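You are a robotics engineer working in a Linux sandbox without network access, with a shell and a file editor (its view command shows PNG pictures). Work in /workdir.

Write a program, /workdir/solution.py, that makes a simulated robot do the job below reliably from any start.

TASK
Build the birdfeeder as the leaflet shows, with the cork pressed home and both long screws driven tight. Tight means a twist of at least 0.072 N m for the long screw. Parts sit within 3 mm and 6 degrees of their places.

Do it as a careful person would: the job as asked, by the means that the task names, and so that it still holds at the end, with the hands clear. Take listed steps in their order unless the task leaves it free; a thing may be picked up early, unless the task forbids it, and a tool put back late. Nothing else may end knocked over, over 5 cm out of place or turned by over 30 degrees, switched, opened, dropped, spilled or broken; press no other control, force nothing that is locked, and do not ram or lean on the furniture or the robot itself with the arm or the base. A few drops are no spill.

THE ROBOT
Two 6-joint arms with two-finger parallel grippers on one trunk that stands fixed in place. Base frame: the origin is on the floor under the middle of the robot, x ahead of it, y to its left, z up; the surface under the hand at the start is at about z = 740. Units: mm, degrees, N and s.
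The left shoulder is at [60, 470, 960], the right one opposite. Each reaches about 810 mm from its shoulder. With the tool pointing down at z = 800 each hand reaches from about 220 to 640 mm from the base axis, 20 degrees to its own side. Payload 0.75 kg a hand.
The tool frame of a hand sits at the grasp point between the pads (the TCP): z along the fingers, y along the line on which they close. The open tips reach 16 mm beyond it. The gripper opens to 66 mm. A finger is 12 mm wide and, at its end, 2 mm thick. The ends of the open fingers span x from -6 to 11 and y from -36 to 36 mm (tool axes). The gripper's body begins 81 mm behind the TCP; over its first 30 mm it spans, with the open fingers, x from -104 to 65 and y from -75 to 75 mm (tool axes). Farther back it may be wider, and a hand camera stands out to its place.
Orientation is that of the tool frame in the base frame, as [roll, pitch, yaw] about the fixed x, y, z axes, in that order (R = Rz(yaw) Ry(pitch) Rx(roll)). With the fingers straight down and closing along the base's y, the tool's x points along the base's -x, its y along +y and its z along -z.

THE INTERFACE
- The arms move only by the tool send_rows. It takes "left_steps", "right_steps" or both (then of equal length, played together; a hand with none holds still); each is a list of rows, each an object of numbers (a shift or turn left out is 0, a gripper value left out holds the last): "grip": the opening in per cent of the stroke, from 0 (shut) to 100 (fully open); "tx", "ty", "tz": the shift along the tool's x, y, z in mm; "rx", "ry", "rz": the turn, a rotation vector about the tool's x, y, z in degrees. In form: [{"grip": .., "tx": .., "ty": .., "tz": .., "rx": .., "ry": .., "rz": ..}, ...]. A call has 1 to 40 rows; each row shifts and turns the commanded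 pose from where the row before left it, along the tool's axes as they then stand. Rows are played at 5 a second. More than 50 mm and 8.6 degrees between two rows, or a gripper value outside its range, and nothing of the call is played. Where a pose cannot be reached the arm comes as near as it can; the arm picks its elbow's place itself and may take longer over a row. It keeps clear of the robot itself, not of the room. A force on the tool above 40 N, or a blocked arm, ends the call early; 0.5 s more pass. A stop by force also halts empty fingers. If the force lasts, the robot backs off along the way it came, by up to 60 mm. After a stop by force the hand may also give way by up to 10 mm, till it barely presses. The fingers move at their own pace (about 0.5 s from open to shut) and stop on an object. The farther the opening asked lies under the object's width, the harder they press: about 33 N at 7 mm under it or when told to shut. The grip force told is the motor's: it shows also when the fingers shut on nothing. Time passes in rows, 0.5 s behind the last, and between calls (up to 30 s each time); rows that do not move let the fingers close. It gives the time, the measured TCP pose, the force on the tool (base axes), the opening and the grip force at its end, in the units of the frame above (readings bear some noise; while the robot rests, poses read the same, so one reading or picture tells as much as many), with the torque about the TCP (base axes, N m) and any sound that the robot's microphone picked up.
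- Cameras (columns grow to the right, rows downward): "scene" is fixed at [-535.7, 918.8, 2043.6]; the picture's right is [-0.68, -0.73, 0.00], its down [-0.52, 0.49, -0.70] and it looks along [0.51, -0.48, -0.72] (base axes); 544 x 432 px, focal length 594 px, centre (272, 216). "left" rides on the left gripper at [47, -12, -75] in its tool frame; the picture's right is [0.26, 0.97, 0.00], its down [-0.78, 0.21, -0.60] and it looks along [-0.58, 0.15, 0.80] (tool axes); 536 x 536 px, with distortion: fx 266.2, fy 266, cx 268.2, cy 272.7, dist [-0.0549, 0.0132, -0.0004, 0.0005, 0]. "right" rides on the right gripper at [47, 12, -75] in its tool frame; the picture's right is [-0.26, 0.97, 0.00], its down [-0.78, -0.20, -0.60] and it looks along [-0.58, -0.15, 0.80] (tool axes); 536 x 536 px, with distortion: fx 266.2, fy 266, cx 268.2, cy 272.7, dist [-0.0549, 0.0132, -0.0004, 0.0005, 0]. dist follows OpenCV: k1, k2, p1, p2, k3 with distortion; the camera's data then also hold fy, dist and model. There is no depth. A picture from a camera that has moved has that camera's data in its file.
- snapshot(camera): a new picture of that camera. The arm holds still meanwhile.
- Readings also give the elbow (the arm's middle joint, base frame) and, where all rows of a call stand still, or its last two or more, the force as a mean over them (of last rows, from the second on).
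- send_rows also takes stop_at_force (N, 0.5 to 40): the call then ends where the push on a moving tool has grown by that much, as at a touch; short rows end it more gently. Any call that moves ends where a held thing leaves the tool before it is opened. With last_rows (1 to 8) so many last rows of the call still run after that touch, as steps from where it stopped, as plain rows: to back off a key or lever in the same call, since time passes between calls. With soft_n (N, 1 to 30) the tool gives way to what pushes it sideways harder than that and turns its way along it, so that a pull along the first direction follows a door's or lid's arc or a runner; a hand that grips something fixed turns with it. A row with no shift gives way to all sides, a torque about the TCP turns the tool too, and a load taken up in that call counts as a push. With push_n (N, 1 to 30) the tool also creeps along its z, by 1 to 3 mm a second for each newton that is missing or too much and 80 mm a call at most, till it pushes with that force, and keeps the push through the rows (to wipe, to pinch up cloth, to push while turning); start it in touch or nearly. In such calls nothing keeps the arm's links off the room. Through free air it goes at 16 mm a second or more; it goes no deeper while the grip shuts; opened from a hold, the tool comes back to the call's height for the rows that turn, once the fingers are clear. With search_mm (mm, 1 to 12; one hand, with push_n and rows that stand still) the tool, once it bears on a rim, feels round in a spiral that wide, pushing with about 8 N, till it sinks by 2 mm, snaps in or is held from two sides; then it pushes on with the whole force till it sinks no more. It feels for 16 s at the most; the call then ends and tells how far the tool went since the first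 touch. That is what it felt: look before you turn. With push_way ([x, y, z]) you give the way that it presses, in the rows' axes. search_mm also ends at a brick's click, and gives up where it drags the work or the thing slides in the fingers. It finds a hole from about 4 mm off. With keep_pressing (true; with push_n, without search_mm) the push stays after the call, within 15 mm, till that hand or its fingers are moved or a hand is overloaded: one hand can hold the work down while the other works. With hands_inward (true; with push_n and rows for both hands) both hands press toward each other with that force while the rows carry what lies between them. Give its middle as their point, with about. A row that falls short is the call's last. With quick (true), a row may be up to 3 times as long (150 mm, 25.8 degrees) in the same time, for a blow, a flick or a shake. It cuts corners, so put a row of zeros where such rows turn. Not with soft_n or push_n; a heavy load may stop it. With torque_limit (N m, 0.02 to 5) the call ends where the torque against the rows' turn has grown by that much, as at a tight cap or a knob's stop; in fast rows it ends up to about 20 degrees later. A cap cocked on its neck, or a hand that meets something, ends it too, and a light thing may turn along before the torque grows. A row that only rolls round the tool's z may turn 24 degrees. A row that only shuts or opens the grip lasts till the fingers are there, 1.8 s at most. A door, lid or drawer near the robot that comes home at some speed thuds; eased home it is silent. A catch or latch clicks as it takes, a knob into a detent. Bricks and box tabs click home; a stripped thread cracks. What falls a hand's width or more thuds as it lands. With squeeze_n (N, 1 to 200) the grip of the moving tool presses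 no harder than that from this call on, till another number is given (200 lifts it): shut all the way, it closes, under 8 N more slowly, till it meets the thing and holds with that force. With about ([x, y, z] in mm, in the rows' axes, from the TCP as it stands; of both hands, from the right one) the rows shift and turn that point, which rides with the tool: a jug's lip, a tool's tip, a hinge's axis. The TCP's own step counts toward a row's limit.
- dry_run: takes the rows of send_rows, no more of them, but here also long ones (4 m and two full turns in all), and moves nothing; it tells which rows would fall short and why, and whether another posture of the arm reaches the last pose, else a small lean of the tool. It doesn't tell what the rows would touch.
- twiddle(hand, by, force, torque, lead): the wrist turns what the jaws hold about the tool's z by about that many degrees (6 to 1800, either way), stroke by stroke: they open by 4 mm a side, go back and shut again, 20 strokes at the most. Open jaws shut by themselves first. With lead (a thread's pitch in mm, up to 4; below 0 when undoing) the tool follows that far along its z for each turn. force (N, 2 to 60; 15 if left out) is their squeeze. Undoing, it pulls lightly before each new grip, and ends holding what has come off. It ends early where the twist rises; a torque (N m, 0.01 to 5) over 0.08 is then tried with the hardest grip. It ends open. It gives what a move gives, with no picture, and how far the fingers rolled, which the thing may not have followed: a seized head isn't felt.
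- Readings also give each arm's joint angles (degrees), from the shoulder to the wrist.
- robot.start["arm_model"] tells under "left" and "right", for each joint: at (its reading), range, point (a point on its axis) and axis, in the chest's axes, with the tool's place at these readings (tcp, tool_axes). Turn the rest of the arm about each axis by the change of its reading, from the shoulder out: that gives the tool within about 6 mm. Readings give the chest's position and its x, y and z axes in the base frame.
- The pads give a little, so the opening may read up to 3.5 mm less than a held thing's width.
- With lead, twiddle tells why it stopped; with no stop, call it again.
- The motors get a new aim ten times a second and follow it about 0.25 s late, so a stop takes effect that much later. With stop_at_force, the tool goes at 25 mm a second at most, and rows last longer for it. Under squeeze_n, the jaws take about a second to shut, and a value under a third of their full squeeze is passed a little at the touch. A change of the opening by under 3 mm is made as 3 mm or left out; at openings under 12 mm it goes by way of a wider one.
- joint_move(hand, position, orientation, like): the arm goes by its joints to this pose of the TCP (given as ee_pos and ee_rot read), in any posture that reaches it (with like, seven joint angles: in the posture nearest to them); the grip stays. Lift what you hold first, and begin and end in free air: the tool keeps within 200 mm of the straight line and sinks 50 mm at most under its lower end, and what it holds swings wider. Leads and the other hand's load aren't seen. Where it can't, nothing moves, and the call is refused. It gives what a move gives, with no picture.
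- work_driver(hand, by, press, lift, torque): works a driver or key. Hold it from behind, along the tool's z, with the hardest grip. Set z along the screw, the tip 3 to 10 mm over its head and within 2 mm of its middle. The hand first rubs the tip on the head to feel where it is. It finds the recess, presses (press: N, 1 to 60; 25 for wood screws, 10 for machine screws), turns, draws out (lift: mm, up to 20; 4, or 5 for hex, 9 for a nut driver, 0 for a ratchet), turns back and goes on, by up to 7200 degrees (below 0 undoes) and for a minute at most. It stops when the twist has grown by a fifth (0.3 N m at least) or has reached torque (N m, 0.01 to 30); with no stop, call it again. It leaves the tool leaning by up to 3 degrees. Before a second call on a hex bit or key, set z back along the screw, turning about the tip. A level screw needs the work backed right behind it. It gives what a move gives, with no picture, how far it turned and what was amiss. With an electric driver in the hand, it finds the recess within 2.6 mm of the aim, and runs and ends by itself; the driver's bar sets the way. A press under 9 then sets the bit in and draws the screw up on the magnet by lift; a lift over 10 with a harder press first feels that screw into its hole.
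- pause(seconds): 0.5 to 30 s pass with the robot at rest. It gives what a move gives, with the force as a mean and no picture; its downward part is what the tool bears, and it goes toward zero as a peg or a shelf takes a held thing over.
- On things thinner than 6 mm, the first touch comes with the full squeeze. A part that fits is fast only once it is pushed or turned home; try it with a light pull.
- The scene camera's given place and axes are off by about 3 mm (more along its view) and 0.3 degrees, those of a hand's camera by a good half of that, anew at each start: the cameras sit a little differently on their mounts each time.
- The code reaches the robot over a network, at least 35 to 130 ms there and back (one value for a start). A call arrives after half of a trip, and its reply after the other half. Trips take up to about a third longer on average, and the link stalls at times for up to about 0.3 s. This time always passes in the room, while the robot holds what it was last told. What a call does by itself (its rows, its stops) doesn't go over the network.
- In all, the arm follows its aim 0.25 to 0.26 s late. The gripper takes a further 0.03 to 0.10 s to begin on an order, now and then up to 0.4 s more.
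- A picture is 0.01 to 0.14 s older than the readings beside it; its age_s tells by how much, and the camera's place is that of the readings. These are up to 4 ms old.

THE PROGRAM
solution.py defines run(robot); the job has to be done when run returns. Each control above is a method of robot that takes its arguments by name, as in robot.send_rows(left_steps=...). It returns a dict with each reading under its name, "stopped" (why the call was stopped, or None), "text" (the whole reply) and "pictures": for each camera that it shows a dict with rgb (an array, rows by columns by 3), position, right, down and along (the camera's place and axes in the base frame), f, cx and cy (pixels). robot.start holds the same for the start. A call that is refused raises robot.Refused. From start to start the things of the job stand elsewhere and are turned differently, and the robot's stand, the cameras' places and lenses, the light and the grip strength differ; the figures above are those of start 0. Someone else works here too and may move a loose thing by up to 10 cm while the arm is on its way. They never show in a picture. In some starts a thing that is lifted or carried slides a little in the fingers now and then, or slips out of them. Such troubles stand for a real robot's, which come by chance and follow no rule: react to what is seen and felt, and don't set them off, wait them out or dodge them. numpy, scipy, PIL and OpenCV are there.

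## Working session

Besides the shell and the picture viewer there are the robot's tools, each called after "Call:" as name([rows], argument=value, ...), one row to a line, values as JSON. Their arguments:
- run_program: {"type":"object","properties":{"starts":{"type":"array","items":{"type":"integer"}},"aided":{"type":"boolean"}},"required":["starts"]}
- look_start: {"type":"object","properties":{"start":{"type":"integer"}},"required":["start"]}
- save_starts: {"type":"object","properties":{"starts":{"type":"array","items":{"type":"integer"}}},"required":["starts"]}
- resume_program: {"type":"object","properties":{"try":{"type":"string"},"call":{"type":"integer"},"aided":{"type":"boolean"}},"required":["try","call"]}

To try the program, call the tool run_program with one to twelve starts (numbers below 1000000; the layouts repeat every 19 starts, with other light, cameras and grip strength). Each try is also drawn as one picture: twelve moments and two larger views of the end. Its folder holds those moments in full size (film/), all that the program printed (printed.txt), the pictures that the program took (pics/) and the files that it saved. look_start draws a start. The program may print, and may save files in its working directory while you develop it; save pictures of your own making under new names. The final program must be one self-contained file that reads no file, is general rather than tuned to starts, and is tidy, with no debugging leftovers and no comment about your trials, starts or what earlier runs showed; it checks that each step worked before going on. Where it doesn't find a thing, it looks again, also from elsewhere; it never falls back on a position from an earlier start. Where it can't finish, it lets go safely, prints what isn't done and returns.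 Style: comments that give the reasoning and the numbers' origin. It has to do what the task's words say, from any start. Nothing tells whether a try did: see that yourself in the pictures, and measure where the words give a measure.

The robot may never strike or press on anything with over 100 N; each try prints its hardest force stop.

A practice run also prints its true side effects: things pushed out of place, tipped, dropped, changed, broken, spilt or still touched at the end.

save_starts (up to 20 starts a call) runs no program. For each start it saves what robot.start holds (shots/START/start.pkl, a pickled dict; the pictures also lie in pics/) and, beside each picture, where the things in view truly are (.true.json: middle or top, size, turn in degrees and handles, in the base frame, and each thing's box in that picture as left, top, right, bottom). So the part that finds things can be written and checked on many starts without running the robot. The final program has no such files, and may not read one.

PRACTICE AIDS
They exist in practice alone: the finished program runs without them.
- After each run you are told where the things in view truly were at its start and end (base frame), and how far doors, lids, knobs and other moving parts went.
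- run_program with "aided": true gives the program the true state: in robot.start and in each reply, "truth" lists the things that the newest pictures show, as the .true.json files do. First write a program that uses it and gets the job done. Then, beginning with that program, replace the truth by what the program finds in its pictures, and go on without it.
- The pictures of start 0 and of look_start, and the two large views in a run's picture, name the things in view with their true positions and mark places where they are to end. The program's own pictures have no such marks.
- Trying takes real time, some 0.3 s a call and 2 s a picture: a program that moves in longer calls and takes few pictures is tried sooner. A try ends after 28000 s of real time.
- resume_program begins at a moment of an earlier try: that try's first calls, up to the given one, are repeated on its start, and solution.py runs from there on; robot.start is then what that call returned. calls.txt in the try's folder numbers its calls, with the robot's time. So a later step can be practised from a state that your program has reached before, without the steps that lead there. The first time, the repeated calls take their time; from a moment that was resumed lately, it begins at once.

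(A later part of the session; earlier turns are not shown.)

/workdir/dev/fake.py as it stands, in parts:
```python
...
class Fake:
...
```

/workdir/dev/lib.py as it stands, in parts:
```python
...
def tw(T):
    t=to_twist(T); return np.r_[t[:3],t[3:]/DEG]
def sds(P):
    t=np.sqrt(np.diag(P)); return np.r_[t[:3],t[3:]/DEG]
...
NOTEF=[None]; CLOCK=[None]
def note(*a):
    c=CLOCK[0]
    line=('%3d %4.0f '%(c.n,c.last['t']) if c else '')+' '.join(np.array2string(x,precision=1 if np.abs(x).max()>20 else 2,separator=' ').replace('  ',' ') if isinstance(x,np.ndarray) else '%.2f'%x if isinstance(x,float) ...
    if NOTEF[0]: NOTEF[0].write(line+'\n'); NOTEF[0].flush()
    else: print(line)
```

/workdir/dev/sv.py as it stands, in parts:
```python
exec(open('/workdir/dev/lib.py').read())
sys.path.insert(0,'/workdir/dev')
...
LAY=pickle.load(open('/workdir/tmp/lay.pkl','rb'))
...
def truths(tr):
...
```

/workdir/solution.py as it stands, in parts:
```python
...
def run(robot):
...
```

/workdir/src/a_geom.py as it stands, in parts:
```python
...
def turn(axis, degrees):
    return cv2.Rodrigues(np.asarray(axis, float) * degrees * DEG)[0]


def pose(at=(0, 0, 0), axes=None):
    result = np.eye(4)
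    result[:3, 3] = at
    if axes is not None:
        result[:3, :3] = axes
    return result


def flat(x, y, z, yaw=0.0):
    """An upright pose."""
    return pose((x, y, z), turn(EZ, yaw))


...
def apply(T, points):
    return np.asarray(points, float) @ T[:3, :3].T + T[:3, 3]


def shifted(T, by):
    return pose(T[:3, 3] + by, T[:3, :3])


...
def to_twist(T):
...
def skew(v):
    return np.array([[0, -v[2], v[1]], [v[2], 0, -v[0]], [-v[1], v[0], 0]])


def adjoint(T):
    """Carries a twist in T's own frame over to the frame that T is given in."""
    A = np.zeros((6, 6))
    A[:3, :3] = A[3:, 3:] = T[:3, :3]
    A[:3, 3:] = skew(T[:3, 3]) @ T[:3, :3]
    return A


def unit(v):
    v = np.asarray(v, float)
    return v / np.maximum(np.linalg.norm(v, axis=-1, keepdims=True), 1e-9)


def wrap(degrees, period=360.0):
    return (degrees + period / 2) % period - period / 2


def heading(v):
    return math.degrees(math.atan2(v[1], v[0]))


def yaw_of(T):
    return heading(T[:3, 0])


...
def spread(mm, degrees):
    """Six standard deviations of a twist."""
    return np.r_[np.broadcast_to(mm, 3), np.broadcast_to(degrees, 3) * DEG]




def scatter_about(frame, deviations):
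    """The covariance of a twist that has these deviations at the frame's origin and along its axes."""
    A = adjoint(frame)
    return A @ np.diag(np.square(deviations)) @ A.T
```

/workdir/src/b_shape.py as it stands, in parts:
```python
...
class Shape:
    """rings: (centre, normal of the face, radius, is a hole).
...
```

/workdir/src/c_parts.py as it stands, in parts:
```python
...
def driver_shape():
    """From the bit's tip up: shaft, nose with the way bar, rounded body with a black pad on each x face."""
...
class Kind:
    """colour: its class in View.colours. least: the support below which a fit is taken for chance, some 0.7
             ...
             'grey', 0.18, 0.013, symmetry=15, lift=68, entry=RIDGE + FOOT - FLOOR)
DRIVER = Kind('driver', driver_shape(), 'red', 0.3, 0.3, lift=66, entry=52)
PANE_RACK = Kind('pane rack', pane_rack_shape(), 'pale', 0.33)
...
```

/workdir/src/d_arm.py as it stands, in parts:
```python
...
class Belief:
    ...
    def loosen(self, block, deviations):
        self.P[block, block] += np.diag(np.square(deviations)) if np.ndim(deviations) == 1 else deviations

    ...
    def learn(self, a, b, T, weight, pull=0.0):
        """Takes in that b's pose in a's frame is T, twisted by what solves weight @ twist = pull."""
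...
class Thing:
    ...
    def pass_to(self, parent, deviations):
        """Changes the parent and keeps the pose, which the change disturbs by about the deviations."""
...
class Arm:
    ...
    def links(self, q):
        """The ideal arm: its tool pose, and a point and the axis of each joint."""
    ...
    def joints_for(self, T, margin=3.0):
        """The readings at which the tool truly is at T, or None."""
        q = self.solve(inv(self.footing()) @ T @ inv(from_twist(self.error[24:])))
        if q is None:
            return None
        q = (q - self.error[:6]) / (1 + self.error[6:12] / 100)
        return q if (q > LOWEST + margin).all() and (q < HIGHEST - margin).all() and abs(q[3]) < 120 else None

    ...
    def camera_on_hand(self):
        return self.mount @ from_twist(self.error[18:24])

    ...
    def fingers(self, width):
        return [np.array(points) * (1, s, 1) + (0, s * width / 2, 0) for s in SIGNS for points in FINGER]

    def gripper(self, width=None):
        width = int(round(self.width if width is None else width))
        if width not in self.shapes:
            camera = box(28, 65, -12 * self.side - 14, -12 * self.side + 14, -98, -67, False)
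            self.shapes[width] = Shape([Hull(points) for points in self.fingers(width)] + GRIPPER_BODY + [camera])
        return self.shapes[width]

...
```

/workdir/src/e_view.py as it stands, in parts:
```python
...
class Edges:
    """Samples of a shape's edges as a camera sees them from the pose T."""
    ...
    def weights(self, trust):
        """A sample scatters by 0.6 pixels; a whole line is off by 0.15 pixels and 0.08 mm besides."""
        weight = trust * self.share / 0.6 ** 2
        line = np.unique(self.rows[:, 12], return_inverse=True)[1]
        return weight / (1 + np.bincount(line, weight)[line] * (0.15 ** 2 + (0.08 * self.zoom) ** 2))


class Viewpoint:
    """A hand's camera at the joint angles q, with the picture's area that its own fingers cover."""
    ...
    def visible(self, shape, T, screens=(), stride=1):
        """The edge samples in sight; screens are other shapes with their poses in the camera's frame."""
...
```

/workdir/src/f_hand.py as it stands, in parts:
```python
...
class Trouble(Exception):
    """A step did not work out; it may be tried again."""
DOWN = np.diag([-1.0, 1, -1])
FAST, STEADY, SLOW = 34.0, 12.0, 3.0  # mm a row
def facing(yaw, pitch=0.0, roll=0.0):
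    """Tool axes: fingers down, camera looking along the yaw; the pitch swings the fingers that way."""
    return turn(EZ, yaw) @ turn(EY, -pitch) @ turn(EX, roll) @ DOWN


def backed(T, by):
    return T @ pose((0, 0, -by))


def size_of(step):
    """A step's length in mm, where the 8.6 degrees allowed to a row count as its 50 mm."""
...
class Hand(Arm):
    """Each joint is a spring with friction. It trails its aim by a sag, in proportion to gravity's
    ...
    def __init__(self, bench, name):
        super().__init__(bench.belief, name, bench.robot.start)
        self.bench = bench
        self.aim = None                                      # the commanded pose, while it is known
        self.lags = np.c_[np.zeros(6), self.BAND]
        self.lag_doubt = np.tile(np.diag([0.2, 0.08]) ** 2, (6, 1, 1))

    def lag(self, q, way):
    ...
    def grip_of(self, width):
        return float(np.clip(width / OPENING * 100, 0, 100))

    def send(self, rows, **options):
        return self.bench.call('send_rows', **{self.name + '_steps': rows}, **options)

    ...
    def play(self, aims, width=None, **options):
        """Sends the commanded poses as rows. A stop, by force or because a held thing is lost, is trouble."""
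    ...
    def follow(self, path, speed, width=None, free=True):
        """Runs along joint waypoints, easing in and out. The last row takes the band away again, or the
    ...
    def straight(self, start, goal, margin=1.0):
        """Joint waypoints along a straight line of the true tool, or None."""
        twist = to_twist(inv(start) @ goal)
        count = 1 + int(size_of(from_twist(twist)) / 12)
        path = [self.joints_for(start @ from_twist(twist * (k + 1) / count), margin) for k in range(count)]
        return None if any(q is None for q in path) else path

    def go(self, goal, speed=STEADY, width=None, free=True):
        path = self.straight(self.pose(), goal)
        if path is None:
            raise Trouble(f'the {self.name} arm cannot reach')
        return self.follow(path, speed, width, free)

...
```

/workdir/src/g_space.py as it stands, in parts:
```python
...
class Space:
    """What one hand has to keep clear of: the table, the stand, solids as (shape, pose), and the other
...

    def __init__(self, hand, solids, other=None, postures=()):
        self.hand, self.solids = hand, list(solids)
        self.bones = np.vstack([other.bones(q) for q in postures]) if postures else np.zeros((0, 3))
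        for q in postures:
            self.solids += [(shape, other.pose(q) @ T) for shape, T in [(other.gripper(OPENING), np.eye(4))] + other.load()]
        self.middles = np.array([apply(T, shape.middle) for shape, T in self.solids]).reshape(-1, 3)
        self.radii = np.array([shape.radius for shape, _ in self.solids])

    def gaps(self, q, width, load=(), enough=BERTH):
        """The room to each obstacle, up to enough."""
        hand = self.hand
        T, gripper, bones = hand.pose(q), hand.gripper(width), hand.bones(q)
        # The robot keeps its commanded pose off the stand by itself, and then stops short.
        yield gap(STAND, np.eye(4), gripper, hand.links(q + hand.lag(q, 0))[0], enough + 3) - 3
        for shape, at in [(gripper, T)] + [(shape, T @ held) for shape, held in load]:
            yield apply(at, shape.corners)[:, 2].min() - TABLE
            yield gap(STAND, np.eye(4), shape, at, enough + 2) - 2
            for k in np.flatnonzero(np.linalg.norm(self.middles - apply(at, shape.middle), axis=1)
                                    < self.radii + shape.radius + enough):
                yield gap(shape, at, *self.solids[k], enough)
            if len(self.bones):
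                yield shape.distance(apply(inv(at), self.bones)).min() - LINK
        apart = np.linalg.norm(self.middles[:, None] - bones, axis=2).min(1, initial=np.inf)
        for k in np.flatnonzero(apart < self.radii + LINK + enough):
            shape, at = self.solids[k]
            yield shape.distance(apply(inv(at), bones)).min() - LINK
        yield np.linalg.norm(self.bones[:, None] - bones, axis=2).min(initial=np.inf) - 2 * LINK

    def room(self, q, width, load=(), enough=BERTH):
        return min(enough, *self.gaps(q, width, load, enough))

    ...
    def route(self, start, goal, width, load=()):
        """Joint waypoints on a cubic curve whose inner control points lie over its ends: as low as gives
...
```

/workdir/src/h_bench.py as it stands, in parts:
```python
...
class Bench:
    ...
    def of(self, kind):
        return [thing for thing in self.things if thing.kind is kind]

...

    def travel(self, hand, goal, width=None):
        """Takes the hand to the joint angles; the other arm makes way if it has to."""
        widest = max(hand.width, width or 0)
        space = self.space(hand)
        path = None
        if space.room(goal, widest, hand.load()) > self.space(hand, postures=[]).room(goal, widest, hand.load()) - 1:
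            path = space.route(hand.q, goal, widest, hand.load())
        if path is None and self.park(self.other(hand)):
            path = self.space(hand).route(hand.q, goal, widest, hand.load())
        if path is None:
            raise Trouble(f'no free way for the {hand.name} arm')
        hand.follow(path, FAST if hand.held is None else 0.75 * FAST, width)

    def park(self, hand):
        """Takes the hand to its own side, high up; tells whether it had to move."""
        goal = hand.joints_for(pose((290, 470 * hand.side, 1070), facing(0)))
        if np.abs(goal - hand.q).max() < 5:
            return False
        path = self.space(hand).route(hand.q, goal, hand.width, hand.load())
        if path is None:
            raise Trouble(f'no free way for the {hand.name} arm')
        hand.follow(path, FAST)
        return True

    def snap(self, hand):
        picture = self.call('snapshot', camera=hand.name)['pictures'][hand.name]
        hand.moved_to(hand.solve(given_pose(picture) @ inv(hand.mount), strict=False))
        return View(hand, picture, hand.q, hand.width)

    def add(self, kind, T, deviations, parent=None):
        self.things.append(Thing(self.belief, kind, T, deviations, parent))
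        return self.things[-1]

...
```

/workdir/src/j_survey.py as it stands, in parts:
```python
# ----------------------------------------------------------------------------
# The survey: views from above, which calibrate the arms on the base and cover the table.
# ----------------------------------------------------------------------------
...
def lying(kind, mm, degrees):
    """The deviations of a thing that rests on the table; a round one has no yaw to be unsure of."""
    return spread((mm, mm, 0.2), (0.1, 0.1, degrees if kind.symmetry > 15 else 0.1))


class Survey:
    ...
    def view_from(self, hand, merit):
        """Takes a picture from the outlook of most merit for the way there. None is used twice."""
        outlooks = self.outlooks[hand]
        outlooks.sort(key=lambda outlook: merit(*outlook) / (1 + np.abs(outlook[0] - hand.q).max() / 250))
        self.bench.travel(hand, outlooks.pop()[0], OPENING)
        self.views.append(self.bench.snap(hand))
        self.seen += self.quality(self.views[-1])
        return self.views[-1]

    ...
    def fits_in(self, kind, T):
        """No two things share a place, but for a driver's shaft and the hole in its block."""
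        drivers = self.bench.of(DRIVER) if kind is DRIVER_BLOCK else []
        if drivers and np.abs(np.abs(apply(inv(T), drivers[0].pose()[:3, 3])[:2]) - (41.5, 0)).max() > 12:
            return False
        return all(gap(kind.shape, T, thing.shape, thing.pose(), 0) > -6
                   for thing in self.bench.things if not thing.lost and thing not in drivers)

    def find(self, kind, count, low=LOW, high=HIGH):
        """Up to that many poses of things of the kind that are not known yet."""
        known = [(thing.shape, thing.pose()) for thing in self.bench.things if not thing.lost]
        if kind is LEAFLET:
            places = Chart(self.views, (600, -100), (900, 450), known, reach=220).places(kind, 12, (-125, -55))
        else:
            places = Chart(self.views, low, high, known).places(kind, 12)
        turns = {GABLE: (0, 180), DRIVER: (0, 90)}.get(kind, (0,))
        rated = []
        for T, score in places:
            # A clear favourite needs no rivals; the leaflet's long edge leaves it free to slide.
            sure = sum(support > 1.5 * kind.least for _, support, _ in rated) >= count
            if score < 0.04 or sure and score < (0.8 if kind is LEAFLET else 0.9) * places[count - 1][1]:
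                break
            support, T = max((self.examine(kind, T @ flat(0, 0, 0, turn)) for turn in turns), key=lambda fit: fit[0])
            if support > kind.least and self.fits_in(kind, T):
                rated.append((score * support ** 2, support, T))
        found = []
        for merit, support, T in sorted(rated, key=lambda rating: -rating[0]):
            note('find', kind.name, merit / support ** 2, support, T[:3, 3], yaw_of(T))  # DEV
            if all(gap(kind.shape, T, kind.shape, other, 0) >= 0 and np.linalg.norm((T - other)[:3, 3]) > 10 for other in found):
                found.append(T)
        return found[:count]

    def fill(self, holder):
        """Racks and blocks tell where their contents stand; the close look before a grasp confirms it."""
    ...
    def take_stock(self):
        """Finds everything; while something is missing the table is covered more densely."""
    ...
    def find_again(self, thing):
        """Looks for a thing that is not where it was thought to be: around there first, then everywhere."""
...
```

```bash
cd /workdir && python - <<'E'
p='/workdir/src/c_parts.py'; s=open(p).read()
s=s.replace("DRIVER = Kind('driver', driver_shape(), 'red', 0.3,","DRIVER = Kind('driver', driver_shape(), 'red', 0.18,")
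open(p,'w').write(s)
E
python - <<'E'
import sys,cProfile,pstats
sys.argv=['x','2','100']
cProfile.run(open('/workdir/dev/f5.py').read(),'/workdir/tmp/prof')
pstats.Stats('/workdir/tmp/prof').sort_stats('cumtime').print_stats(22)
E
grep find tmp/f5_2.txt
```

```text
21 5.3s 24.4s [ 3.55 -3.82 -0.01] [785. 229.] ['hand driver 5 -0', 'driver block 5 -0']
Tue Dec 29 11:38:47 2026    /workdir/tmp/prof

         10834987 function calls (10808658 primitive calls) in 30.791 seconds

   Ordered by: cumulative time
   List reduced from 2449 to 22 due to restriction <22>

   ncalls  tottime  percall  cumtime  percall filename:lineno(function)
    395/1    0.006    0.000   30.793   30.793 {built-in method builtins.exec}
       12    0.011    0.001   24.428    2.036 /workdir/src/j_survey.py:120(find)
       20    0.071    0.004   17.016    0.851 /workdir/src/i_find.py:113(places)
     1086    0.562    0.001   16.937    0.016 /workdir/src/i_find.py:97(scores)
181619/181018    0.512    0.000   10.787    0.000 /workdir/src/i_find.py:75(plane)
      151    0.040    0.000    9.951    0.066 /workdir/src/e_view.py:187(match)
     1059    1.552    0.001    9.862    0.009 /workdir/src/i_find.py:59(lay_out)
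20936/11276    0.007    0.000    8.338    0.001 {built-in method builtins.max}
       61    0.002    0.000    8.333    0.137 /workdir/src/j_survey.py:134(<genexpr>)
       32    0.009    0.000    8.331    0.260 /workdir/src/j_survey.py:96(examine)
    28436    6.166    0.000    6.166    0.000 {remap}
     1784    0.136    0.000    5.737    0.003 /workdir/src/e_view.py:175(refine)
        8    0.001    0.000    5.175    0.647 /workdir/src/j_survey.py:72(sight_base)
   296876    1.347    0.000    5.111    0.000 /workdir/src/i_find.py:98(add)
     5677    0.338    0.000    3.685    0.001 /workdir/src/e_view.py:161(peaks)
      325    1.936    0.006    3.440    0.011 /workdir/src/e_view.py:214(draw)
     5677    1.303    0.000    3.301    0.001 /workdir/src/e_view.py:151(slopes)
     5352    0.087    0.000    3.122    0.001 /workdir/src/e_view.py:169(nearest)
    41045    1.783    0.000    2.394    0.000 /workdir/src/e_view.py:18(project)
     6088    0.227    0.000    2.084    0.000 /workdir/src/e_view.py:35(__init__)


find leaflet 0.34 0.71 [785.5 229.4 740. ] -85.68
find leaflet 0.33 0.51 [787.2 249.4 740. ] -85.56
find leaflet 0.30 0.37 [788.4 187.2 740. ] -85.79
find leaflet 0.28 0.33 [792.1 141.9 740. ] -85.79
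find roof 0.31 0.65 [ 310.2 -237.6 740. ] 93.86
find driver 0.20 0.29 [ 533.4 -326.5 740. ] 164.34
find driver block 0.26 0.44 [ 529. -377.9 740. ] 89.53
find screw block 0.30 0.48 [ 534.6 -188.6 740. ] 89.80
find perch rack 0.33 0.53 [324.7 287.8 740. ] 89.77
find gable 0.26 0.61 [343. 465.8 740. ] -120.08
find gable 0.32 0.54 [484.9 471.2 740. ] -70.67
find wedge 0.55 0.61 [256.6 -27.5 740. ] 112.74
find pane rack 0.34 0.56 [494.9 261.9 740. ] 89.74
find perch 0.36 0.63 [353.8 288.6 755.7] 89.73
find perch 0.33 0.53 [354. 262.7 746. ] 89.70
find perch 0.54 0.38 [252.3 267.2 746. ] 99.09
find cork 0.47 0.41 [ 594.8 -161.1 740. ] 0.00
find hanger 0.25 0.56 [ 469.4 -264.5 740. ] 84.98
```

```bash
cd /workdir && python - <<'E'
p='/workdir/src/j_survey.py'; s=open(p).read()
s=s.replace("thing.pose(), 0) > -6","thing.pose(), 0) > -3.5").replace("turns = {GABLE: (0, 180), DRIVER: (0, 90)}.get(kind, (0,))","turns = (0, 180) if kind is GABLE else (0,)")
s=s.replace("for turn in turns)","for yaw in turns)").replace("T @ flat(0, 0, 0, turn))","T @ flat(0, 0, 0, yaw))")
open(p,'w').write(s)
E
cat > src/k_plan.py <<'E'


# ----------------------------------------------------------------------------
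# Plans: which hand takes a thing by which grasp, so that it can also put it in its place.
# ----------------------------------------------------------------------------
HOVER = 22.0   # mm over the entry at which a carried part is first measured
LOOK = 55.0    # mm farther back than just clear, from where a thing is first looked at


class Grasp:
    """T: the tool in the thing's frame as the fingers close; they meet it at the point, `beyond` mm behind
    their ends. held: the same once the pads have squared a flat thing up. size: its width there.
    depth: how far the fingers must draw back to be clear of it."""

    def __init__(self, point, yaw, pitch, roll, size, opening, depth, cost=0.0, beyond=0.0, round_=False):
        contact = TIP - beyond * EZ
        self.T, self.held = (pose(point, axes) @ pose(-contact)
                             for axes in (facing(yaw, pitch, roll), facing(yaw, pitch, roll * round_)))
        self.contact, self.size, self.opening, self.depth = contact, size, opening, depth / math.cos(pitch * DEG)
        self.cost = cost + (pitch / 28) ** 2 + (roll / (16 if round_ else 6)) ** 2
        self.rough = abs(roll) > 10 and not round_


@functools.lru_cache(None)
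def grasps(kind):
    """The fingers' ends are 10 mm wide, so a pitched hand is raised by 5 mm times the pitch's sine."""
    def both(*values):
        return sorted({s * value for value in values for s in SIGNS})

    def sin(degrees):
        return abs(math.sin(degrees * DEG))

    each, around = itertools.product, range(0, 360, 30)
    if kind is BASE:
        walls = [((x, s * 71), 0) for x in (-45, 0, 45) for s in SIGNS] + [((s * 106, y), 90) for y in (-30, 30) for s in SIGNS]
        return [Grasp((*at, 18.5 + 5 * sin(pitch)), yaw + flip, pitch, 0, 8, 22, 18)
                for (at, yaw), flip, pitch in each(walls, (0, 180), both(0, 15, 30))]
    if kind is WEDGE:
        return [Grasp((0, 0, max(6.3, 1.5 + 27.5 * sin(roll)) + 5 * sin(pitch)), yaw, pitch, roll, 40, 52, 34)
                for yaw, pitch, roll in each((0, 180), both(0, 10, 20, 30, 40), both(0, 4, 8, 18, 26, 32))]
    if kind is PERCH:
        # The lower finger must stay off the table, which leaves less of it beyond the perch's axis.
        return [Grasp((0, 0, 0), yaw, pitch, roll, 12, opening, 18, round_=True,
                      beyond=min(3.5, 5.3 - (opening / 2 + 1.5) * sin(roll) - 5 * sin(pitch)))
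                for yaw, pitch, roll in each((0, 180), both(0, 12, 24), both(0, 8, 16, 24)) for opening in [24 - abs(roll) / 4]]
    if kind is GABLE:
        return [Grasp((0, 0, 76), yaw, pitch, roll, 18, 36, 33)
                for yaw, pitch, roll in each((90, 270), both(0, 10, 20, 30), both(0, 5))]
    if kind is PANE:
        return [Grasp((0, 0, 50), yaw, pitch, 0, 3, 20, 27) for yaw, pitch in each((0, 180), both(0, 15, 30))]
    if kind is ROOF:
        return [Grasp((0, 0, 32 + 5 * sin(pitch)), yaw, pitch, roll, 44, 58, 19)
                for yaw, pitch, roll in each((0, 180), both(0, 12, 24, 34), both(0, 4))]
    if kind is CORK:
        return [Grasp((0, 0, 13.5 + 5 * sin(pitch)), yaw, pitch, 0, 34, 50, 19)
                for yaw, pitch in each(around, both(0, 12, 24, 36))]
    if kind is HANGER:
        # By the ring's faces; or by its rim, which lets the hand lean across the hanger.
        return ([Grasp((0, 0, 39.5 + 5 * sin(pitch)), yaw, pitch, 0, 4.8, 22, 31)
                 for yaw, pitch in each((0, 180), both(0, 12, 24, 36, 45))]
                + [Grasp((0, 0, 49.7), yaw, pitch, 0, 25, 40, 28, cost=3, beyond=7)
                   for yaw, pitch in each((90, 270), both(12, 24, 36, 45))])
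    if kind is SCREW:
        # From the side, under the head, so that the pads hold the shaft itself.
        return [Grasp((0, 0, 108), yaw, pitch, 0, 4, 24, 22, cost=-2, beyond=7) for yaw, pitch in each(around, both(40, 55))]
    # The driver, by its pads and with the TCP on its axis, as work_driver asks.
    return [Grasp((0, TIP[0] * s, 142 - TIP[2]), 90 * s, 0, 0, 42, 64, 90) for s in SIGNS]


def likenesses(kind):
    """The turns of a thing that make no difference to it."""
    if kind is PERCH:
        return [pose(axes=turn(EZ, yaw) @ turn(EX, roll)) for yaw in (0, 180) for roll in range(-32, 33, 8)]
    return [flat(0, 0, 0, yaw) for yaw in range(0, 360, max(kind.symmetry, 30))]


class Goal:
    """Where a thing is let go: `short` mm over the pose T, after it has come down by `entry`.
    seat: that place in the base's frame, if it is one of the feeder's."""

    def __init__(self, T, entry, seat=None, likeness=np.eye(4), short=0.0, cost=0.0):
        self.T, self.entry, self.seat, self.likeness, self.short, self.cost = T, entry, seat, likeness, short, cost


class Planner:
    """For one hand, in the room as it is; the other arm will make way."""

    def __init__(self, bench, hand, thing):
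        self.hand, self.thing, self.memory = hand, thing, {}
        self.before, self.after = bench.space(hand, postures=[]), bench.space(hand, [thing], postures=[])

    def strain(self, T):
        """A cost for a stretched arm, which sags, and for a wrist near straight or far rolled, which swings."""
        q = self.hand.joints_for(T)
        if q is None:
            return math.inf
        span = np.linalg.norm(T[:3, 3] - WRIST * T[:3, 2] - self.hand.shoulder)
        return (max(span - 550, 0) / 30) ** 2 + (max(30 - q[4], 0) / 12) ** 2 + (max(abs(q[3]) - 60, 0) / 30) ** 2

    def crowding(self, space, legs):
        """legs: (tool pose or None, opening, load)."""
        cost = 0.0
        for T, width, load in legs:
            q = None if T is None else self.hand.joints_for(T)
            cost += math.inf if q is None else space.crowding(q, width, load)
            if cost == math.inf:
                break
        return cost

    def taking(self, grasp):
        if grasp not in self.memory:
            hand, T = self.hand, self.thing.pose() @ grasp.T
            self.memory[grasp] = self.crowding(self.before, (
                (T, grasp.opening, ()), (hand.standoff(T, grasp.depth), grasp.opening, ()),
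                (hand.standoff(T, grasp.depth + LOOK), OPENING, ()), (shifted(T, self.thing.kind.lift * EZ), grasp.size, ())))
        return self.memory[grasp]

    def placing(self, grasp, held, goal):
        T = shifted(goal.T @ held, goal.short * EZ)
        key = (np.rint(T[:3] * (20, 20, 20, 1)) + 0.0).tobytes()
        if key not in self.memory:
            opening, load = min(grasp.opening, grasp.size + 10), [(self.thing.shape, inv(held))]
            self.memory[key] = self.crowding(self.after, (
                (T, opening, ()), (shifted(goal.T @ held, (goal.entry + HOVER) * EZ), grasp.size, load),
                (self.hand.standoff(T, grasp.depth + 10), opening, ())))
        return self.memory[key]


def plan(bench, thing, goals, limit=40.0):
    """The hand, grasp and goal of least cost, or None. A thing that is held already keeps its grasp."""
    options, holder = [], thing.parent if thing.parent in bench.hands else None
    for hand in [holder] if holder else bench.hands:
        planner = Planner(bench, hand, thing)
        for grasp in [hand.grasp] if holder else grasps(thing.kind):
            held = inv(thing.T) if holder else grasp.held
            cost = 0 if holder else grasp.cost + planner.strain(thing.pose() @ grasp.T)
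            for goal in goals if cost < limit else ():
                if goal.seat is None or not grasp.rough:
                    hover = shifted(goal.T @ held, (goal.entry + HOVER) * EZ)
                    options.append((cost + goal.cost + planner.strain(hover), planner, grasp, held, goal))
    best = None
    for cost, planner, grasp, held, goal in sorted(options, key=lambda option: option[0]):
        if cost >= limit:
            break
        cost += 0 if holder else planner.taking(grasp)
        if cost < limit:
            cost += planner.placing(grasp, held, goal)
        if cost < limit:
            best, limit = (planner.hand, grasp, goal), cost
    if best: note('plan', thing.kind.name, best[0].name, 'cost', float(limit), 'grasp', tw(inv(DOWN_T) @ best[1].T)[3:], 'goal', best[2].T[:3, 3], yaw_of(best[2].T), best[2].short)  # DEV
    return best


def watch_point(bench, hand, thing, T, anchor, postures):
    """Joint angles from which the other hand's camera best shows the held thing, then at the pose T, against
    the anchor that it goes into; the holding hand will take up the postures. None if there are none."""
    watcher = bench.other(hand)
    space = bench.space(watcher, postures=postures)
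    tool = T @ inv(thing.T)
    others = [(t.shape, t.pose()) for t in bench.things
              if t is not thing and t is not anchor and np.linalg.norm((t.pose() - T)[:2, 3]) < 280]
    subjects = [(thing.shape, T), (anchor.shape, anchor.pose())]
    corners = apply(T, thing.shape.corners)
    foot = corners[corners[:, 2] < corners[:, 2].min() + 7]
    moves = np.vstack([np.c_[np.eye(3), -skew(point)] * [[1], [1], [0.5]] for point in foot]) / math.sqrt(len(foot))

    def information(point, gripper):
        back, doubt = inv(point.pose()), 0
        for (shape, at), other in zip(subjects, subjects[::-1]):
            rows = point.visible(shape, back @ at, [(s, back @ To) for s, To in others + gripper + [other]], stride=3)
            weight = np.diag(spread(5, 5) ** -2.0)
            if len(rows) > 3:
                edges = Edges(point.lens, rows, back @ at, 3 * shape.step)
                weight = weight + edges.J.T @ (edges.weights(0.4)[:, None] * edges.J)
            doubt = doubt + adjoint(at) @ np.linalg.inv(weight) @ adjoint(at).T
        return np.linalg.inv(doubt)

    own = information(Viewpoint(hand, postures[0], hand.width), [])
    point, camera = Viewpoint(watcher, watcher.q, OPENING), watcher.camera_on_hand()
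    # The picture is freest some 12 degrees above its middle.
    sight = camera[:3, :3] @ (0, -math.sin(12 * DEG), math.cos(12 * DEG))
    candidates = [watcher.q] + [
        watcher.joints_for(pose(foot.mean(0) + 10 * EZ, facing(yaw, pitch)) @ pose(-distance * sight - camera[:3, 3]), margin=8)
        for yaw, pitch, distance in itertools.product(range(0, 360, 30), (15, 33, 50), (180, 250))]
    best, least = None, math.inf
    for point.q in candidates:
        if point.q is not None and point.q[4] > 15 and space.room(point.q, OPENING, enough=30) >= 30:
            doubt = moves @ np.linalg.inv(own + information(point, [(hand.gripper(), tool)])) @ moves.T
            cost = (math.sqrt(np.trace(doubt)) + 0.15) * (1 + np.abs(point.q - watcher.q).max() / 1000 + 0.15 * (point.q is not watcher.q))
            if cost < least:
                best, least = point.q, cost
    note('watch', 'own %.2f' % math.sqrt(np.trace(moves @ np.linalg.inv(own) @ moves.T)), 'with', float(least), best is not None and watcher.pose(best)[:3, 3])  # DEV
    return best
E
python - <<'E'
p='/workdir/src/f_hand.py'; s=open(p).read()
s=s.replace('''    def go(self, goal''','''    def standoff(self, T, by):
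        """The pose drawn back along the fingers and, where that is out of reach, toward the camera's side."""
        poses = (T @ pose((aside, 0, -by)) for aside in (0, 10, 20, 40, 70) if aside < by)
        return next((back for back in poses if self.joints_for(back) is not None), None)

    def go(self, goal''')
s=s.replace('''        path = self.straight(self.pose(), goal)
''','''        path = None if goal is None else self.straight(self.pose(), goal)
''')
s=s.replace("        self.bench = bench\n","        self.bench, self.grasp = bench, None\n")
s=s.replace('''def backed(T, by):
    return T @ pose((0, 0, -by))


''','')
open(p,'w').write(s)
p='/workdir/dev/lib.py'; s=open(p).read()
s+="DOWN_T=pose(axes=DOWN)\n"
open(p,'w').write(s)
E
cat > src/l_moves.py <<'E'


# ----------------------------------------------------------------------------
# Handling: taking a thing, carrying it, setting it in and letting go, each step checked by eye.
# ----------------------------------------------------------------------------
def offset(T, wanted):
    """How a pose lies against the wanted one: the shift in the room's axes, and the turn in degrees."""
    return T[:3, 3] - wanted[:3, 3], to_twist(T @ inv(wanted))[3:] / DEG


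def misfit(shape, T, wanted):
    """The largest shift of the shape's lowest corners, along each of the room's axes."""
    corners = apply(wanted, shape.corners)
    foot = corners[:, 2] < corners[:, 2].min() + 7
    return np.abs(apply(T, shape.corners[foot]) - corners[foot]).max(0)


class Handling:
    def __init__(self, robot):
        self.bench = Bench(robot)
        self.survey = Survey(self.bench)
        self.belief, self.base = self.bench.belief, None

    def upset(self, thing):
        """The covariance of what may have befallen a thing unnoticed: a slide in the fingers, a tilt in its
        seat, a nudge on the table."""
        if thing.parent in self.bench.hands:
            return scatter_about(inv(thing.T) @ pose(thing.parent.grasp.contact), spread((3, 0.3, 3), (1.5, 5, 1.5)))
        return np.diag(np.square(lying(thing.kind, 6, 4) if thing.parent is None else spread(2.5, 2)))

    def look(self, hand, *things):
        """One picture. Each thing's supports are measured first; tells whether the last thing was seen."""
        view, done = self.bench.snap(hand), {}

        def measure(thing):
            if thing not in done:
                if isinstance(thing.parent, Thing):
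                    measure(thing.parent)
                done[thing] = self.bench.measure(view, thing, self.upset(thing))
            return done[thing]

        return [measure(thing) for thing in things][-1]

    def settle(self, hand, target, tolerance, tries=3):
        """Small moves till the fingers' ends are within the tolerance of where target() has them."""
        for _ in range(tries):
            error = np.linalg.norm(apply(hand.pose(), TIP) - apply(target(), TIP))
            note('  settle', error)  # DEV
            if error < tolerance:
                return
            hand.go(target(), SLOW)

    def reach_for(self, hand, thing, grasp):
        """Brings the open fingers round the thing. False if it was not where the plan had it."""
        planned = thing.pose() @ grasp.T

        def target():
            return thing.pose() @ grasp.T

        def still_there():
            if not self.look(hand, thing):
                thing.lost = True
            shift, turned = offset(target(), planned)
            return not thing.lost and np.linalg.norm(shift) < 14 and np.linalg.norm(turned) < 9

        self.bench.travel(hand, hand.joints_for(hand.standoff(planned, grasp.depth + LOOK)), OPENING)
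        if not still_there():
            return False
        hand.go(hand.standoff(target(), grasp.depth), width=grasp.opening)
        if not still_there():
            return False
        self.settle(hand, lambda: hand.standoff(target(), grasp.depth), 2.0)
        hand.go(target(), STEADY / 2)
        self.settle(hand, target, 1.2, 2)
        return True

    def close_on(self, hand, thing, grasp):
        """The pads centre the thing and square it up; they read up to 3.5 mm less than its width."""
        width = hand.open_to(0)
        note('grip', thing.kind.name, width, tw(inv(grasp.T) @ inv(thing.pose()) @ hand.pose()))  # DEV
        if not max(grasp.size - (12 if grasp.rough else 4.5), 0.6) < width < grasp.size + 3:
            hand.open_to(grasp.opening)
            thing.lost = True
            raise Trouble(f'the grasp missed the {thing.kind.name}')
        contact = grasp.held @ pose(grasp.contact)
        thing.pass_to(hand, scatter_about(contact, spread((0.4, 3, 0.4), (6, 0.7, 4))))
        squared = adjoint(inv(contact))
        self.belief.learn(hand, thing, inv(grasp.held), squared.T @ np.diag(spread((30, 0.2, 30), (0.7, 30, 0.4)) ** -2.0) @ squared)
        hand.held, hand.grasp, thing.seat = thing, grasp, None

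    def take(self, hand, thing, grasp):
        if self.reach_for(hand, thing, grasp):
            self.close_on(hand, thing, grasp)
            hand.go(shifted(hand.pose(), thing.kind.lift * EZ), STEADY / 2, free=False)
            self.look(hand, thing)

    def let_go(self, hand, parent, deviations):
        """The aim is first taken back to where the hand is, or it would spring forward as it opens."""
        thing, grasp = hand.held, hand.grasp
        hand.play([hand.links(hand.q + hand.lag(hand.q, 0))[0]])
        thing.pass_to(parent, deviations)
        hand.held = None
        hand.open_to(min(grasp.opening, grasp.size + 10))
        start = hand.pose()
        backs = [hand.standoff(start, grasp.depth + more) for more in (10, 25, 45)]
        hand.go(next((back for back in reversed(backs) if back is not None), None))
        hand.open_to(OPENING)

    def set_down(self, hand, goal):
        """Puts the held thing on the table."""
        thing = hand.held
        self.bench.travel(hand, hand.joints_for(shifted(goal.T, HOVER * EZ) @ inv(thing.T)))
        self.look(hand, thing)
        hand.go(shifted(goal.T, -1.5 * EZ) @ inv(thing.T), STEADY / 2, free=False)
        self.let_go(hand, None, spread(1, 1))
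        T = thing.pose()
        thing.put(None, flat(*T[:2, 3], TABLE, yaw_of(T)) @ thing.kind.rests[0], lying(thing.kind, 3, 3))
        thing.lost = not self.look(hand, thing)

    def anchors(self, kind):
        """What a part has to agree with: the gables carry panes and roof, the roof the cork, and the screws
        must pass the holes of all."""
        kinds = {PANE: [GABLE], ROOF: [GABLE], CORK: [ROOF], HANGER: [GABLE, ROOF], SCREW: [ROOF, HANGER]}.get(kind, [])
        return [thing for thing in self.bench.things if thing.kind in kinds and thing.seat is not None]

    def feeder(self, kind):
        """The base's pose as that kind's anchors have it: through their mean places for the two screws."""
        anchors = self.anchors(kind)
        if not anchors:
            return self.base.pose()
        ends = [np.mean([apply(a.pose() @ inv(a.seat), (s * GABLE_X, 0, RIDGE - 18)) for a in anchors
                         if s * a.seat[0, 3] >= 0], 0) for s in SIGNS]
        return flat(*np.mean(ends, 0)[:2], self.base.pose()[2, 3], heading(ends[1] - ends[0]))

    def insert(self, hand, goal):
        """Brings the held part over its seat, aligns it by both hands' cameras and lowers it."""
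        bench, thing, watcher = self.bench, hand.held, self.bench.other(hand)
        kind, anchors = thing.kind, self.anchors(thing.kind)

        def place(height):
            return shifted(self.feeder(kind) @ goal.seat @ goal.likeness, height * EZ)

        def tool(height):
            return place(height) @ inv(thing.T)

        def observe():
            seen = [self.look(eye, self.base, *anchors, thing) for eye in eyes]
            note('  off', *offset(thing.pose(), place(0)), 'sd', sds(self.belief.doubt(self.base, thing)))  # DEV
            if not any(seen):
                raise Trouble(f'the {kind.name} does not show in the hand')

        bench.travel(hand, hand.joints_for(tool(goal.entry + HOVER)))
        postures = [hand.joints_for(T) for T in (tool(goal.entry + 3), tool(goal.short), hand.standoff(tool(goal.short), hand.grasp.depth + 45))
                    if T is not None]
        nearest = min(anchors, key=lambda a: np.linalg.norm((a.pose() - place(0))[:3, 3]), default=self.base)
        q = watch_point(bench, hand, thing, place(goal.entry + 3), nearest, [q for q in postures if q is not None] + [hand.q])
        if q is not None and q is not watcher.q:
            bench.travel(watcher, q, OPENING)
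        eyes = [hand] if q is None else [hand, watcher]
        observe()
        hand.go(tool(goal.entry + 3), STEADY / 2)
        observe()
        self.lower(hand, goal, place, tool, observe)
        return eyes

    def lower(self, hand, goal, place, tool, observe):
        thing = hand.held

        def height():
            return offset(thing.pose(), place(0))[0][2]

        inside = max(goal.entry - 6, goal.short)
        for attempt in range(4):
            for _ in range(3):
                miss = misfit(thing.shape, thing.pose(), place(height()))
                note('  miss', miss)  # DEV
                if miss[:2].max() < 0.45:
                    break
                hand.go(tool(goal.entry + 2.5), SLOW)
            hand.go(tool(inside), SLOW, free=False)
            note('  inside', *offset(thing.pose(), place(inside)))  # DEV
            if height() > inside + 2.5:
                self.wiggle(hand, tool(inside), 1.2 + 0.5 * attempt)
                note('  wiggled', *offset(thing.pose(), place(inside)))  # DEV
            if height() < inside + 2.5:
                hand.go(tool(goal.short - 2.5 * (goal.short == 0)), SLOW if inside < 10 else STEADY / 2, free=False)
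                self.belief.loosen(self.base.block, lying(BASE, 0.5, 0.3) * (1, 1, 0, 0, 0, 1))
                observe()
                if misfit(thing.shape, thing.pose(), place(goal.short))[2] < 1.5 + goal.short / 5:
                    return
            hand.go(shifted(hand.pose(), (goal.entry + 3 - height()) * EZ), SLOW, free=False)
            observe()
        raise Trouble(f'the {thing.kind.name} does not go in')

    def wiggle(self, hand, centre, radius):
        """Two small circles, the second wider, while the arm's spring presses the part on the rim."""
        turns = np.linspace(0, 4 * math.pi, 25)
        poses = [shifted(centre, radius * a / (4 * math.pi) * 1.5 * np.array([math.cos(a), math.sin(a), 0])) for a in turns] + [centre]
        path = [hand.joints_for(T, 1.0) for T in poses]
        if all(q is not None for q in path):
            hand.follow(path, 1.5, free=False)

    def seat(self, hand, goal):
        """Sets the held part in, lets go, and looks whether it sits."""
        thing = hand.held
        eyes = self.insert(hand, goal)
        self.let_go(hand, self.base, spread(0.6, 0.5))
        wanted = goal.seat @ goal.likeness
        seen = [self.look(eye, thing) for eye in eyes]
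        miss = misfit(thing.shape, thing.T, wanted)
        note('seated?', thing.kind.name, miss, tw(inv(wanted) @ thing.T))  # DEV
        if not any(seen):
            thing.lost = True
        elif miss.max() < 2:
            thing.seat = wanted
E
cat > src/m_job.py <<'E'


# ----------------------------------------------------------------------------
# The job.
# ----------------------------------------------------------------------------
# The base is where neither arm reaches all of it, so it is drawn near, with its ridge across the
# robot's front: there the left arm reaches both gables' seats and the right arm the roof's.
SITE = np.array([338.0, 30.0])
FOOTPRINT = Shape([box(-110, 110, -107.3, 107.3, 0, 28, False)], step=8)


class Job(Handling):
    def loose(self):
        return [t for t in self.bench.things if t.parent is None and t.kind in SEATS]

    def seats(self, kind):
        taken = [t.seat for t in self.bench.of(kind) if t.seat is not None]
        free = [seat for seat in SEATS[kind] if all(np.linalg.norm((seat - other)[:3, 3]) > 10 for other in taken)]
        shorts = (22, 30, 40, 52) if kind is SCREW else (0,)
        return [Goal(self.feeder(kind) @ seat @ likeness, kind.entry, seat, likeness, short, short / 20)
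                for seat in free for likeness in likenesses(kind) for short in shorts]

    def spots(self, thing, keep_out=()):
        """Free places on the table, well within an arm's reach."""
        solids = self.bench.solids([thing]) + [(FOOTPRINT, T) for T in keep_out]
        at = thing.pose()[:2, 3]
        grid = [np.array([x, y]) for x in range(280, 561, 35) for y in range(-440, 521, 40)]
        grid.sort(key=lambda xy: np.linalg.norm(xy - at) + 2 * abs(np.linalg.norm((xy[0] - 60, abs(xy[1]) - 470)) - 380))
        goals = []
        for rank, (xy, yaw) in enumerate(itertools.product(grid, (90, 0) if thing.kind.symmetry > 15 else (0,))):
            T = flat(*xy, TABLE, yaw) @ thing.kind.rests[0]
            if len(goals) < 150 and all(gap(thing.shape, T, *solid, 25) >= 25 for solid in solids):
                goals += [Goal(T @ likeness, 0, cost=len(goals) / 40) for likeness in likenesses(thing.kind)]
        return goals

    def recover(self):
        """After trouble: notes what has left the fingers, and draws the hands back from what they touch."""
        for hand in self.bench.hands:
            thing = hand.held
            if thing and hand.width < max(hand.grasp.size - (12 if hand.grasp.rough else 4.5), 0.6):
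                thing.pass_to(None, spread(10, 10))
                thing.lost, hand.held = True, None
            if self.bench.space(hand, postures=[]).room(hand.q, hand.width, hand.load()) < 10:
                hand.go(shifted(hand.pose(), 30 * EZ) if hand.held else hand.standoff(hand.pose(), 40), free=False)

    def persist(self, what, done, step, tries=8):
        """Repeats a step, which goes on from however things then stand, till done() holds."""
        for _ in range(tries):
            if done():
                return
            try:
                step()
            except Trouble as trouble:
                print(f'{what}: {trouble}')
                note('TROUBLE', what, trouble)  # DEV
                self.recover()
        if not done():
            raise Trouble(f'gave up on {what}')

    def move(self, thing, goals):
        """Takes the thing, if it is not held yet, to one of the goals; False if no grasp serves for any."""
        chosen = plan(self.bench, thing, goals)
        if chosen:
            hand, grasp, goal = chosen
            if hand.held is None:
                self.take(hand, thing, grasp)
            if hand.held is thing:
                (self.set_down if goal.seat is None else self.seat)(hand, goal)
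        return bool(chosen)

    def fit(self, kind):
        """Seats one more part of the kind; one that no grasp takes there directly goes by way of the table."""
        waiting = [t for t in self.bench.of(kind) if t.seat is None]
        thing = min(waiting, key=lambda t: -t.pose()[0, 3])

        def step():
            if thing.lost:
                self.survey.find_again(thing)
            if not self.move(thing, self.seats(kind)) and not self.move(thing, self.spots(thing)):
                raise Trouble('it is out of reach')

        self.persist(f'the {kind.name}', lambda: thing.seat is not None, step)

    def ways(self):
        """Ways for the base to a site, as (cost, poses, loose things in the way); the cheapest is returned."""
        start, loose = self.base.pose(), self.loose()
        fixed = self.bench.solids(loose + [t for t in self.bench.things if self.base in (t, t.parent)])
        margins = [min(6, gap(FOOTPRINT, start, *solid) - 1) for solid in fixed]
        nearest = wrap(-90 - yaw_of(start), 180)
        options = []
        for dx, dy, turned, bend, (begin, end) in itertools.product(
                (-10, 0, 10, 25), range(-50, 31, 10), [nearest] + [nearest - math.copysign(180, nearest)] * (abs(nearest) > 50),
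                ((0, 0), (0, -40), (0, 40), (-50, 0)), ((0, 1), (0, 0.5), (0.5, 1))[:3 if abs(nearest) > 15 else 1]):
            cost = (dx / 12) ** 2 + (dy / 20) ** 2 + abs(turned) / 60 + np.abs(bend).sum() / 80 + 0.3 * (end - begin < 1)
            options.append((cost, SITE + (dx, dy), turned, np.array(bend), begin, end))
        best = (math.inf, None, None)
        for cost, site, turned, bend, begin, end in sorted(options, key=lambda option: option[0]):
            if cost >= best[0]:
                break
            way = [flat(*start[:2, 3] + t * (site - start[:2, 3]) + 4 * t * (1 - t) * bend, TABLE,
                        yaw_of(start) + turned * np.clip((t - begin) / (end - begin), 0, 1)) for t in np.linspace(0, 1, 15)[1:]]
            onward = [shifted(way[-1], -by * EY) for by in (70, 140)]
            if all(gap(FOOTPRINT, T, *solid, 6) >= margin for T in way[::-1] + onward for solid, margin in zip(fixed, margins)):
                blocking = [t for t in loose if any(gap(FOOTPRINT, T, t.shape, t.pose(), 12) < 12 for T in way)]
                cost += sum(1 if t.kind is WEDGE else 4 for t in blocking)
                if cost < best[0]:
                    best = (cost, way, blocking)
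        if best[1] is None:
            raise Trouble('there is no free way for the base')
        note('way', best[0], best[1][-1][:2, 3], [t.kind.name for t in best[2]])  # DEV
        return best[1:]

    def drag(self, way):
        """Takes the base by a wall and slides it as far along the way as one grasp allows."""
        aboard = [t for t in self.bench.things if self.base in (t, t.parent)]
        options = []
        for hand in self.bench.hands:
            planner, space = Planner(self.bench, hand, self.base), self.bench.space(hand, aboard, postures=[])
            for grasp in grasps(BASE):
                strains = [planner.strain(T @ grasp.T) for T in [self.base.pose()] + way]
                joints = [hand.joints_for(T @ grasp.T) for T in [self.base.pose()] + way]
                count = next((k for k, q in enumerate(joints) if q is None or k and np.abs(q - joints[k - 1]).max() > 40), len(joints)) - 1
                if count > 0:
                    # Pulled off its line of travel, the base twists in the fingers.
                    lever = np.cross(unit(way[-1][:3, 3] - self.base.pose()[:3, 3]), self.base.pose()[:3, :3] @ grasp.T[:3, 3])[2]
                    cost = grasp.cost + max(strains[:count + 1]) + (lever / 50) ** 2 + (len(way) - count) + 8 * (count < len(way))
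                    options.append((cost, planner, space, grasp, count))
        best, least = None, math.inf
        for cost, planner, space, grasp, count in sorted(options, key=lambda option: option[0]):
            if cost < least:
                last = way[count - 1] @ grasp.T
                cost += planner.taking(grasp) + planner.crowding(
                    space, [(T @ grasp.T, grasp.opening, ()) for T in way[count - 1::-3]]
                    + [(planner.hand.standoff(last, grasp.depth + 10), grasp.opening, ())])
            if cost < least:
                best, least = (planner.hand, grasp, count), cost
        if best is None:
            raise Trouble('the base is out of reach')
        hand, grasp, count = best
        note('drag', hand.name, least, grasp.T[:3, 3], count)  # DEV
        if hand is not None:
            self.bench.make_way(hand, [hand.joints_for(T @ grasp.T) for T in way[count - 1::-3]])
        if self.reach_for(hand, self.base, grasp):
            self.close_on(hand, self.base, grasp)
            hand.held = None
            try:
                path = [hand.joints_for(T @ inv(self.base.T), 1.0) for T in way[:count]]
                hand.follow([q for q in path if q is not None], STEADY, free=False)
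            finally:
                hand.held = self.base
                self.let_go(hand, None, spread(1, 1))
                T = self.base.pose()
                self.base.put(None, flat(*T[:2, 3], TABLE, yaw_of(T)), lying(BASE, 4, 3))
            self.base.lost = not self.look(hand, self.base)
            note('dragged', self.base.T[:3, 3], yaw_of(self.base.T))  # DEV

    def base_near(self):
        T = self.base.pose()
        dx, dy = T[:2, 3] - SITE
        return not self.base.lost and -18 < dx < 32 and -58 < dy < 38 and abs(wrap(yaw_of(T) + 90, 180)) < 7

    def bring_base(self):
        def step():
            if self.base.lost:
                self.survey.find_again(self.base)
            for thing in self.bench.things:
                if thing.lost:
                    self.survey.find_again(thing)
            way, blocking = self.ways()
            blocking = [hand.held for hand in self.bench.hands if hand.held] + sorted(blocking, key=lambda t: t.kind is not WEDGE)
            if not blocking:
                self.drag(way)
            elif not (blocking[0].kind is WEDGE and self.move(blocking[0], self.seats(WEDGE))):
                if not self.move(blocking[0], self.spots(blocking[0], way)):
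                    raise Trouble(f'the {blocking[0].kind.name} is in the way and out of reach')

        self.persist('the base', self.base_near, step, 14)

    def build(self):
        self.survey.take_stock()
        self.base = self.survey.base
        self.bring_base()
        for kind in SEATS:
            while any(t.seat is None for t in self.bench.of(kind)):
                self.fit(kind)
E
python - <<'E'
p='/workdir/src/h_bench.py'; s=open(p).read()
a=s.index("    def travel("); b=s.index("    def park(")
s=s[:a]+'''    def make_way(self, hand, postures):
        """Parks the other arm if it is near any of the postures."""
        other = self.other(hand)
        space = Space(hand, [], other, [other.q], furniture=False)
        if any(space.room(q, OPENING, hand.load(), 30) < 30 for q in postures):
            self.park(other)

    def travel(self, hand, goal, width=None):
        """Takes the hand to the joint angles; the other arm makes way if it has to."""
        if goal is None:
            raise Trouble(f'the {hand.name} arm cannot reach')
        widest = max(hand.width, width or 0)
        path = self.space(hand).route(hand.q, goal, widest, hand.load())
        if path is None and self.park(self.other(hand)):
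            path = self.space(hand).route(hand.q, goal, widest, hand.load())
        if path is None:
            raise Trouble(f'no free way for the {hand.name} arm')
        hand.follow(path, FAST if hand.held is None else 0.75 * FAST, width)

'''+s[b:]
open(p,'w').write(s)
p='/workdir/src/g_space.py'; s=open(p).read()
s=s.replace("def __init__(self, hand, solids, other=None, postures=()):\n        self.hand, self.solids = hand, list(solids)","def __init__(self, hand, solids, other=None, postures=(), furniture=True):\n        self.hand, self.solids, self.furniture = hand, list(solids), furniture")
s=s.replace('''        # The robot keeps its commanded pose off the stand by itself, and then stops short.
        yield gap(STAND''','''        if self.furniture:
            # The robot keeps its commanded pose off the stand by itself, and then stops short.
            yield gap(STAND''')
s=s.replace('''            yield apply(at, shape.corners)[:, 2].min() - TABLE
            yield gap(STAND, np.eye(4), shape, at, enough + 2) - 2
''','''            if self.furniture:
                yield apply(at, shape.corners)[:, 2].min() - TABLE
                yield gap(STAND, np.eye(4), shape, at, enough + 2) - 2
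''')
open(p,'w').write(s)
p='/workdir/src/j_survey.py'; s=open(p).read()
s=s.replace('''        self.bench.travel(hand, outlooks.pop()[0], OPENING)
''','''        q = outlooks.pop()[0]
        self.bench.make_way(hand, [q])
        self.bench.travel(hand, q, OPENING)
''')
open(p,'w').write(s)
p='/workdir/src/l_moves.py'; s=open(p).read()
s=s.replace('''        self.bench.travel(hand, hand.joints_for(hand.standoff(planned, grasp.depth + LOOK)), OPENING)
''','''        postures = [hand.joints_for(T) for T in (hand.standoff(planned, grasp.depth + LOOK), planned)]
        self.bench.make_way(hand, postures)
        self.bench.travel(hand, postures[0], OPENING)
''')
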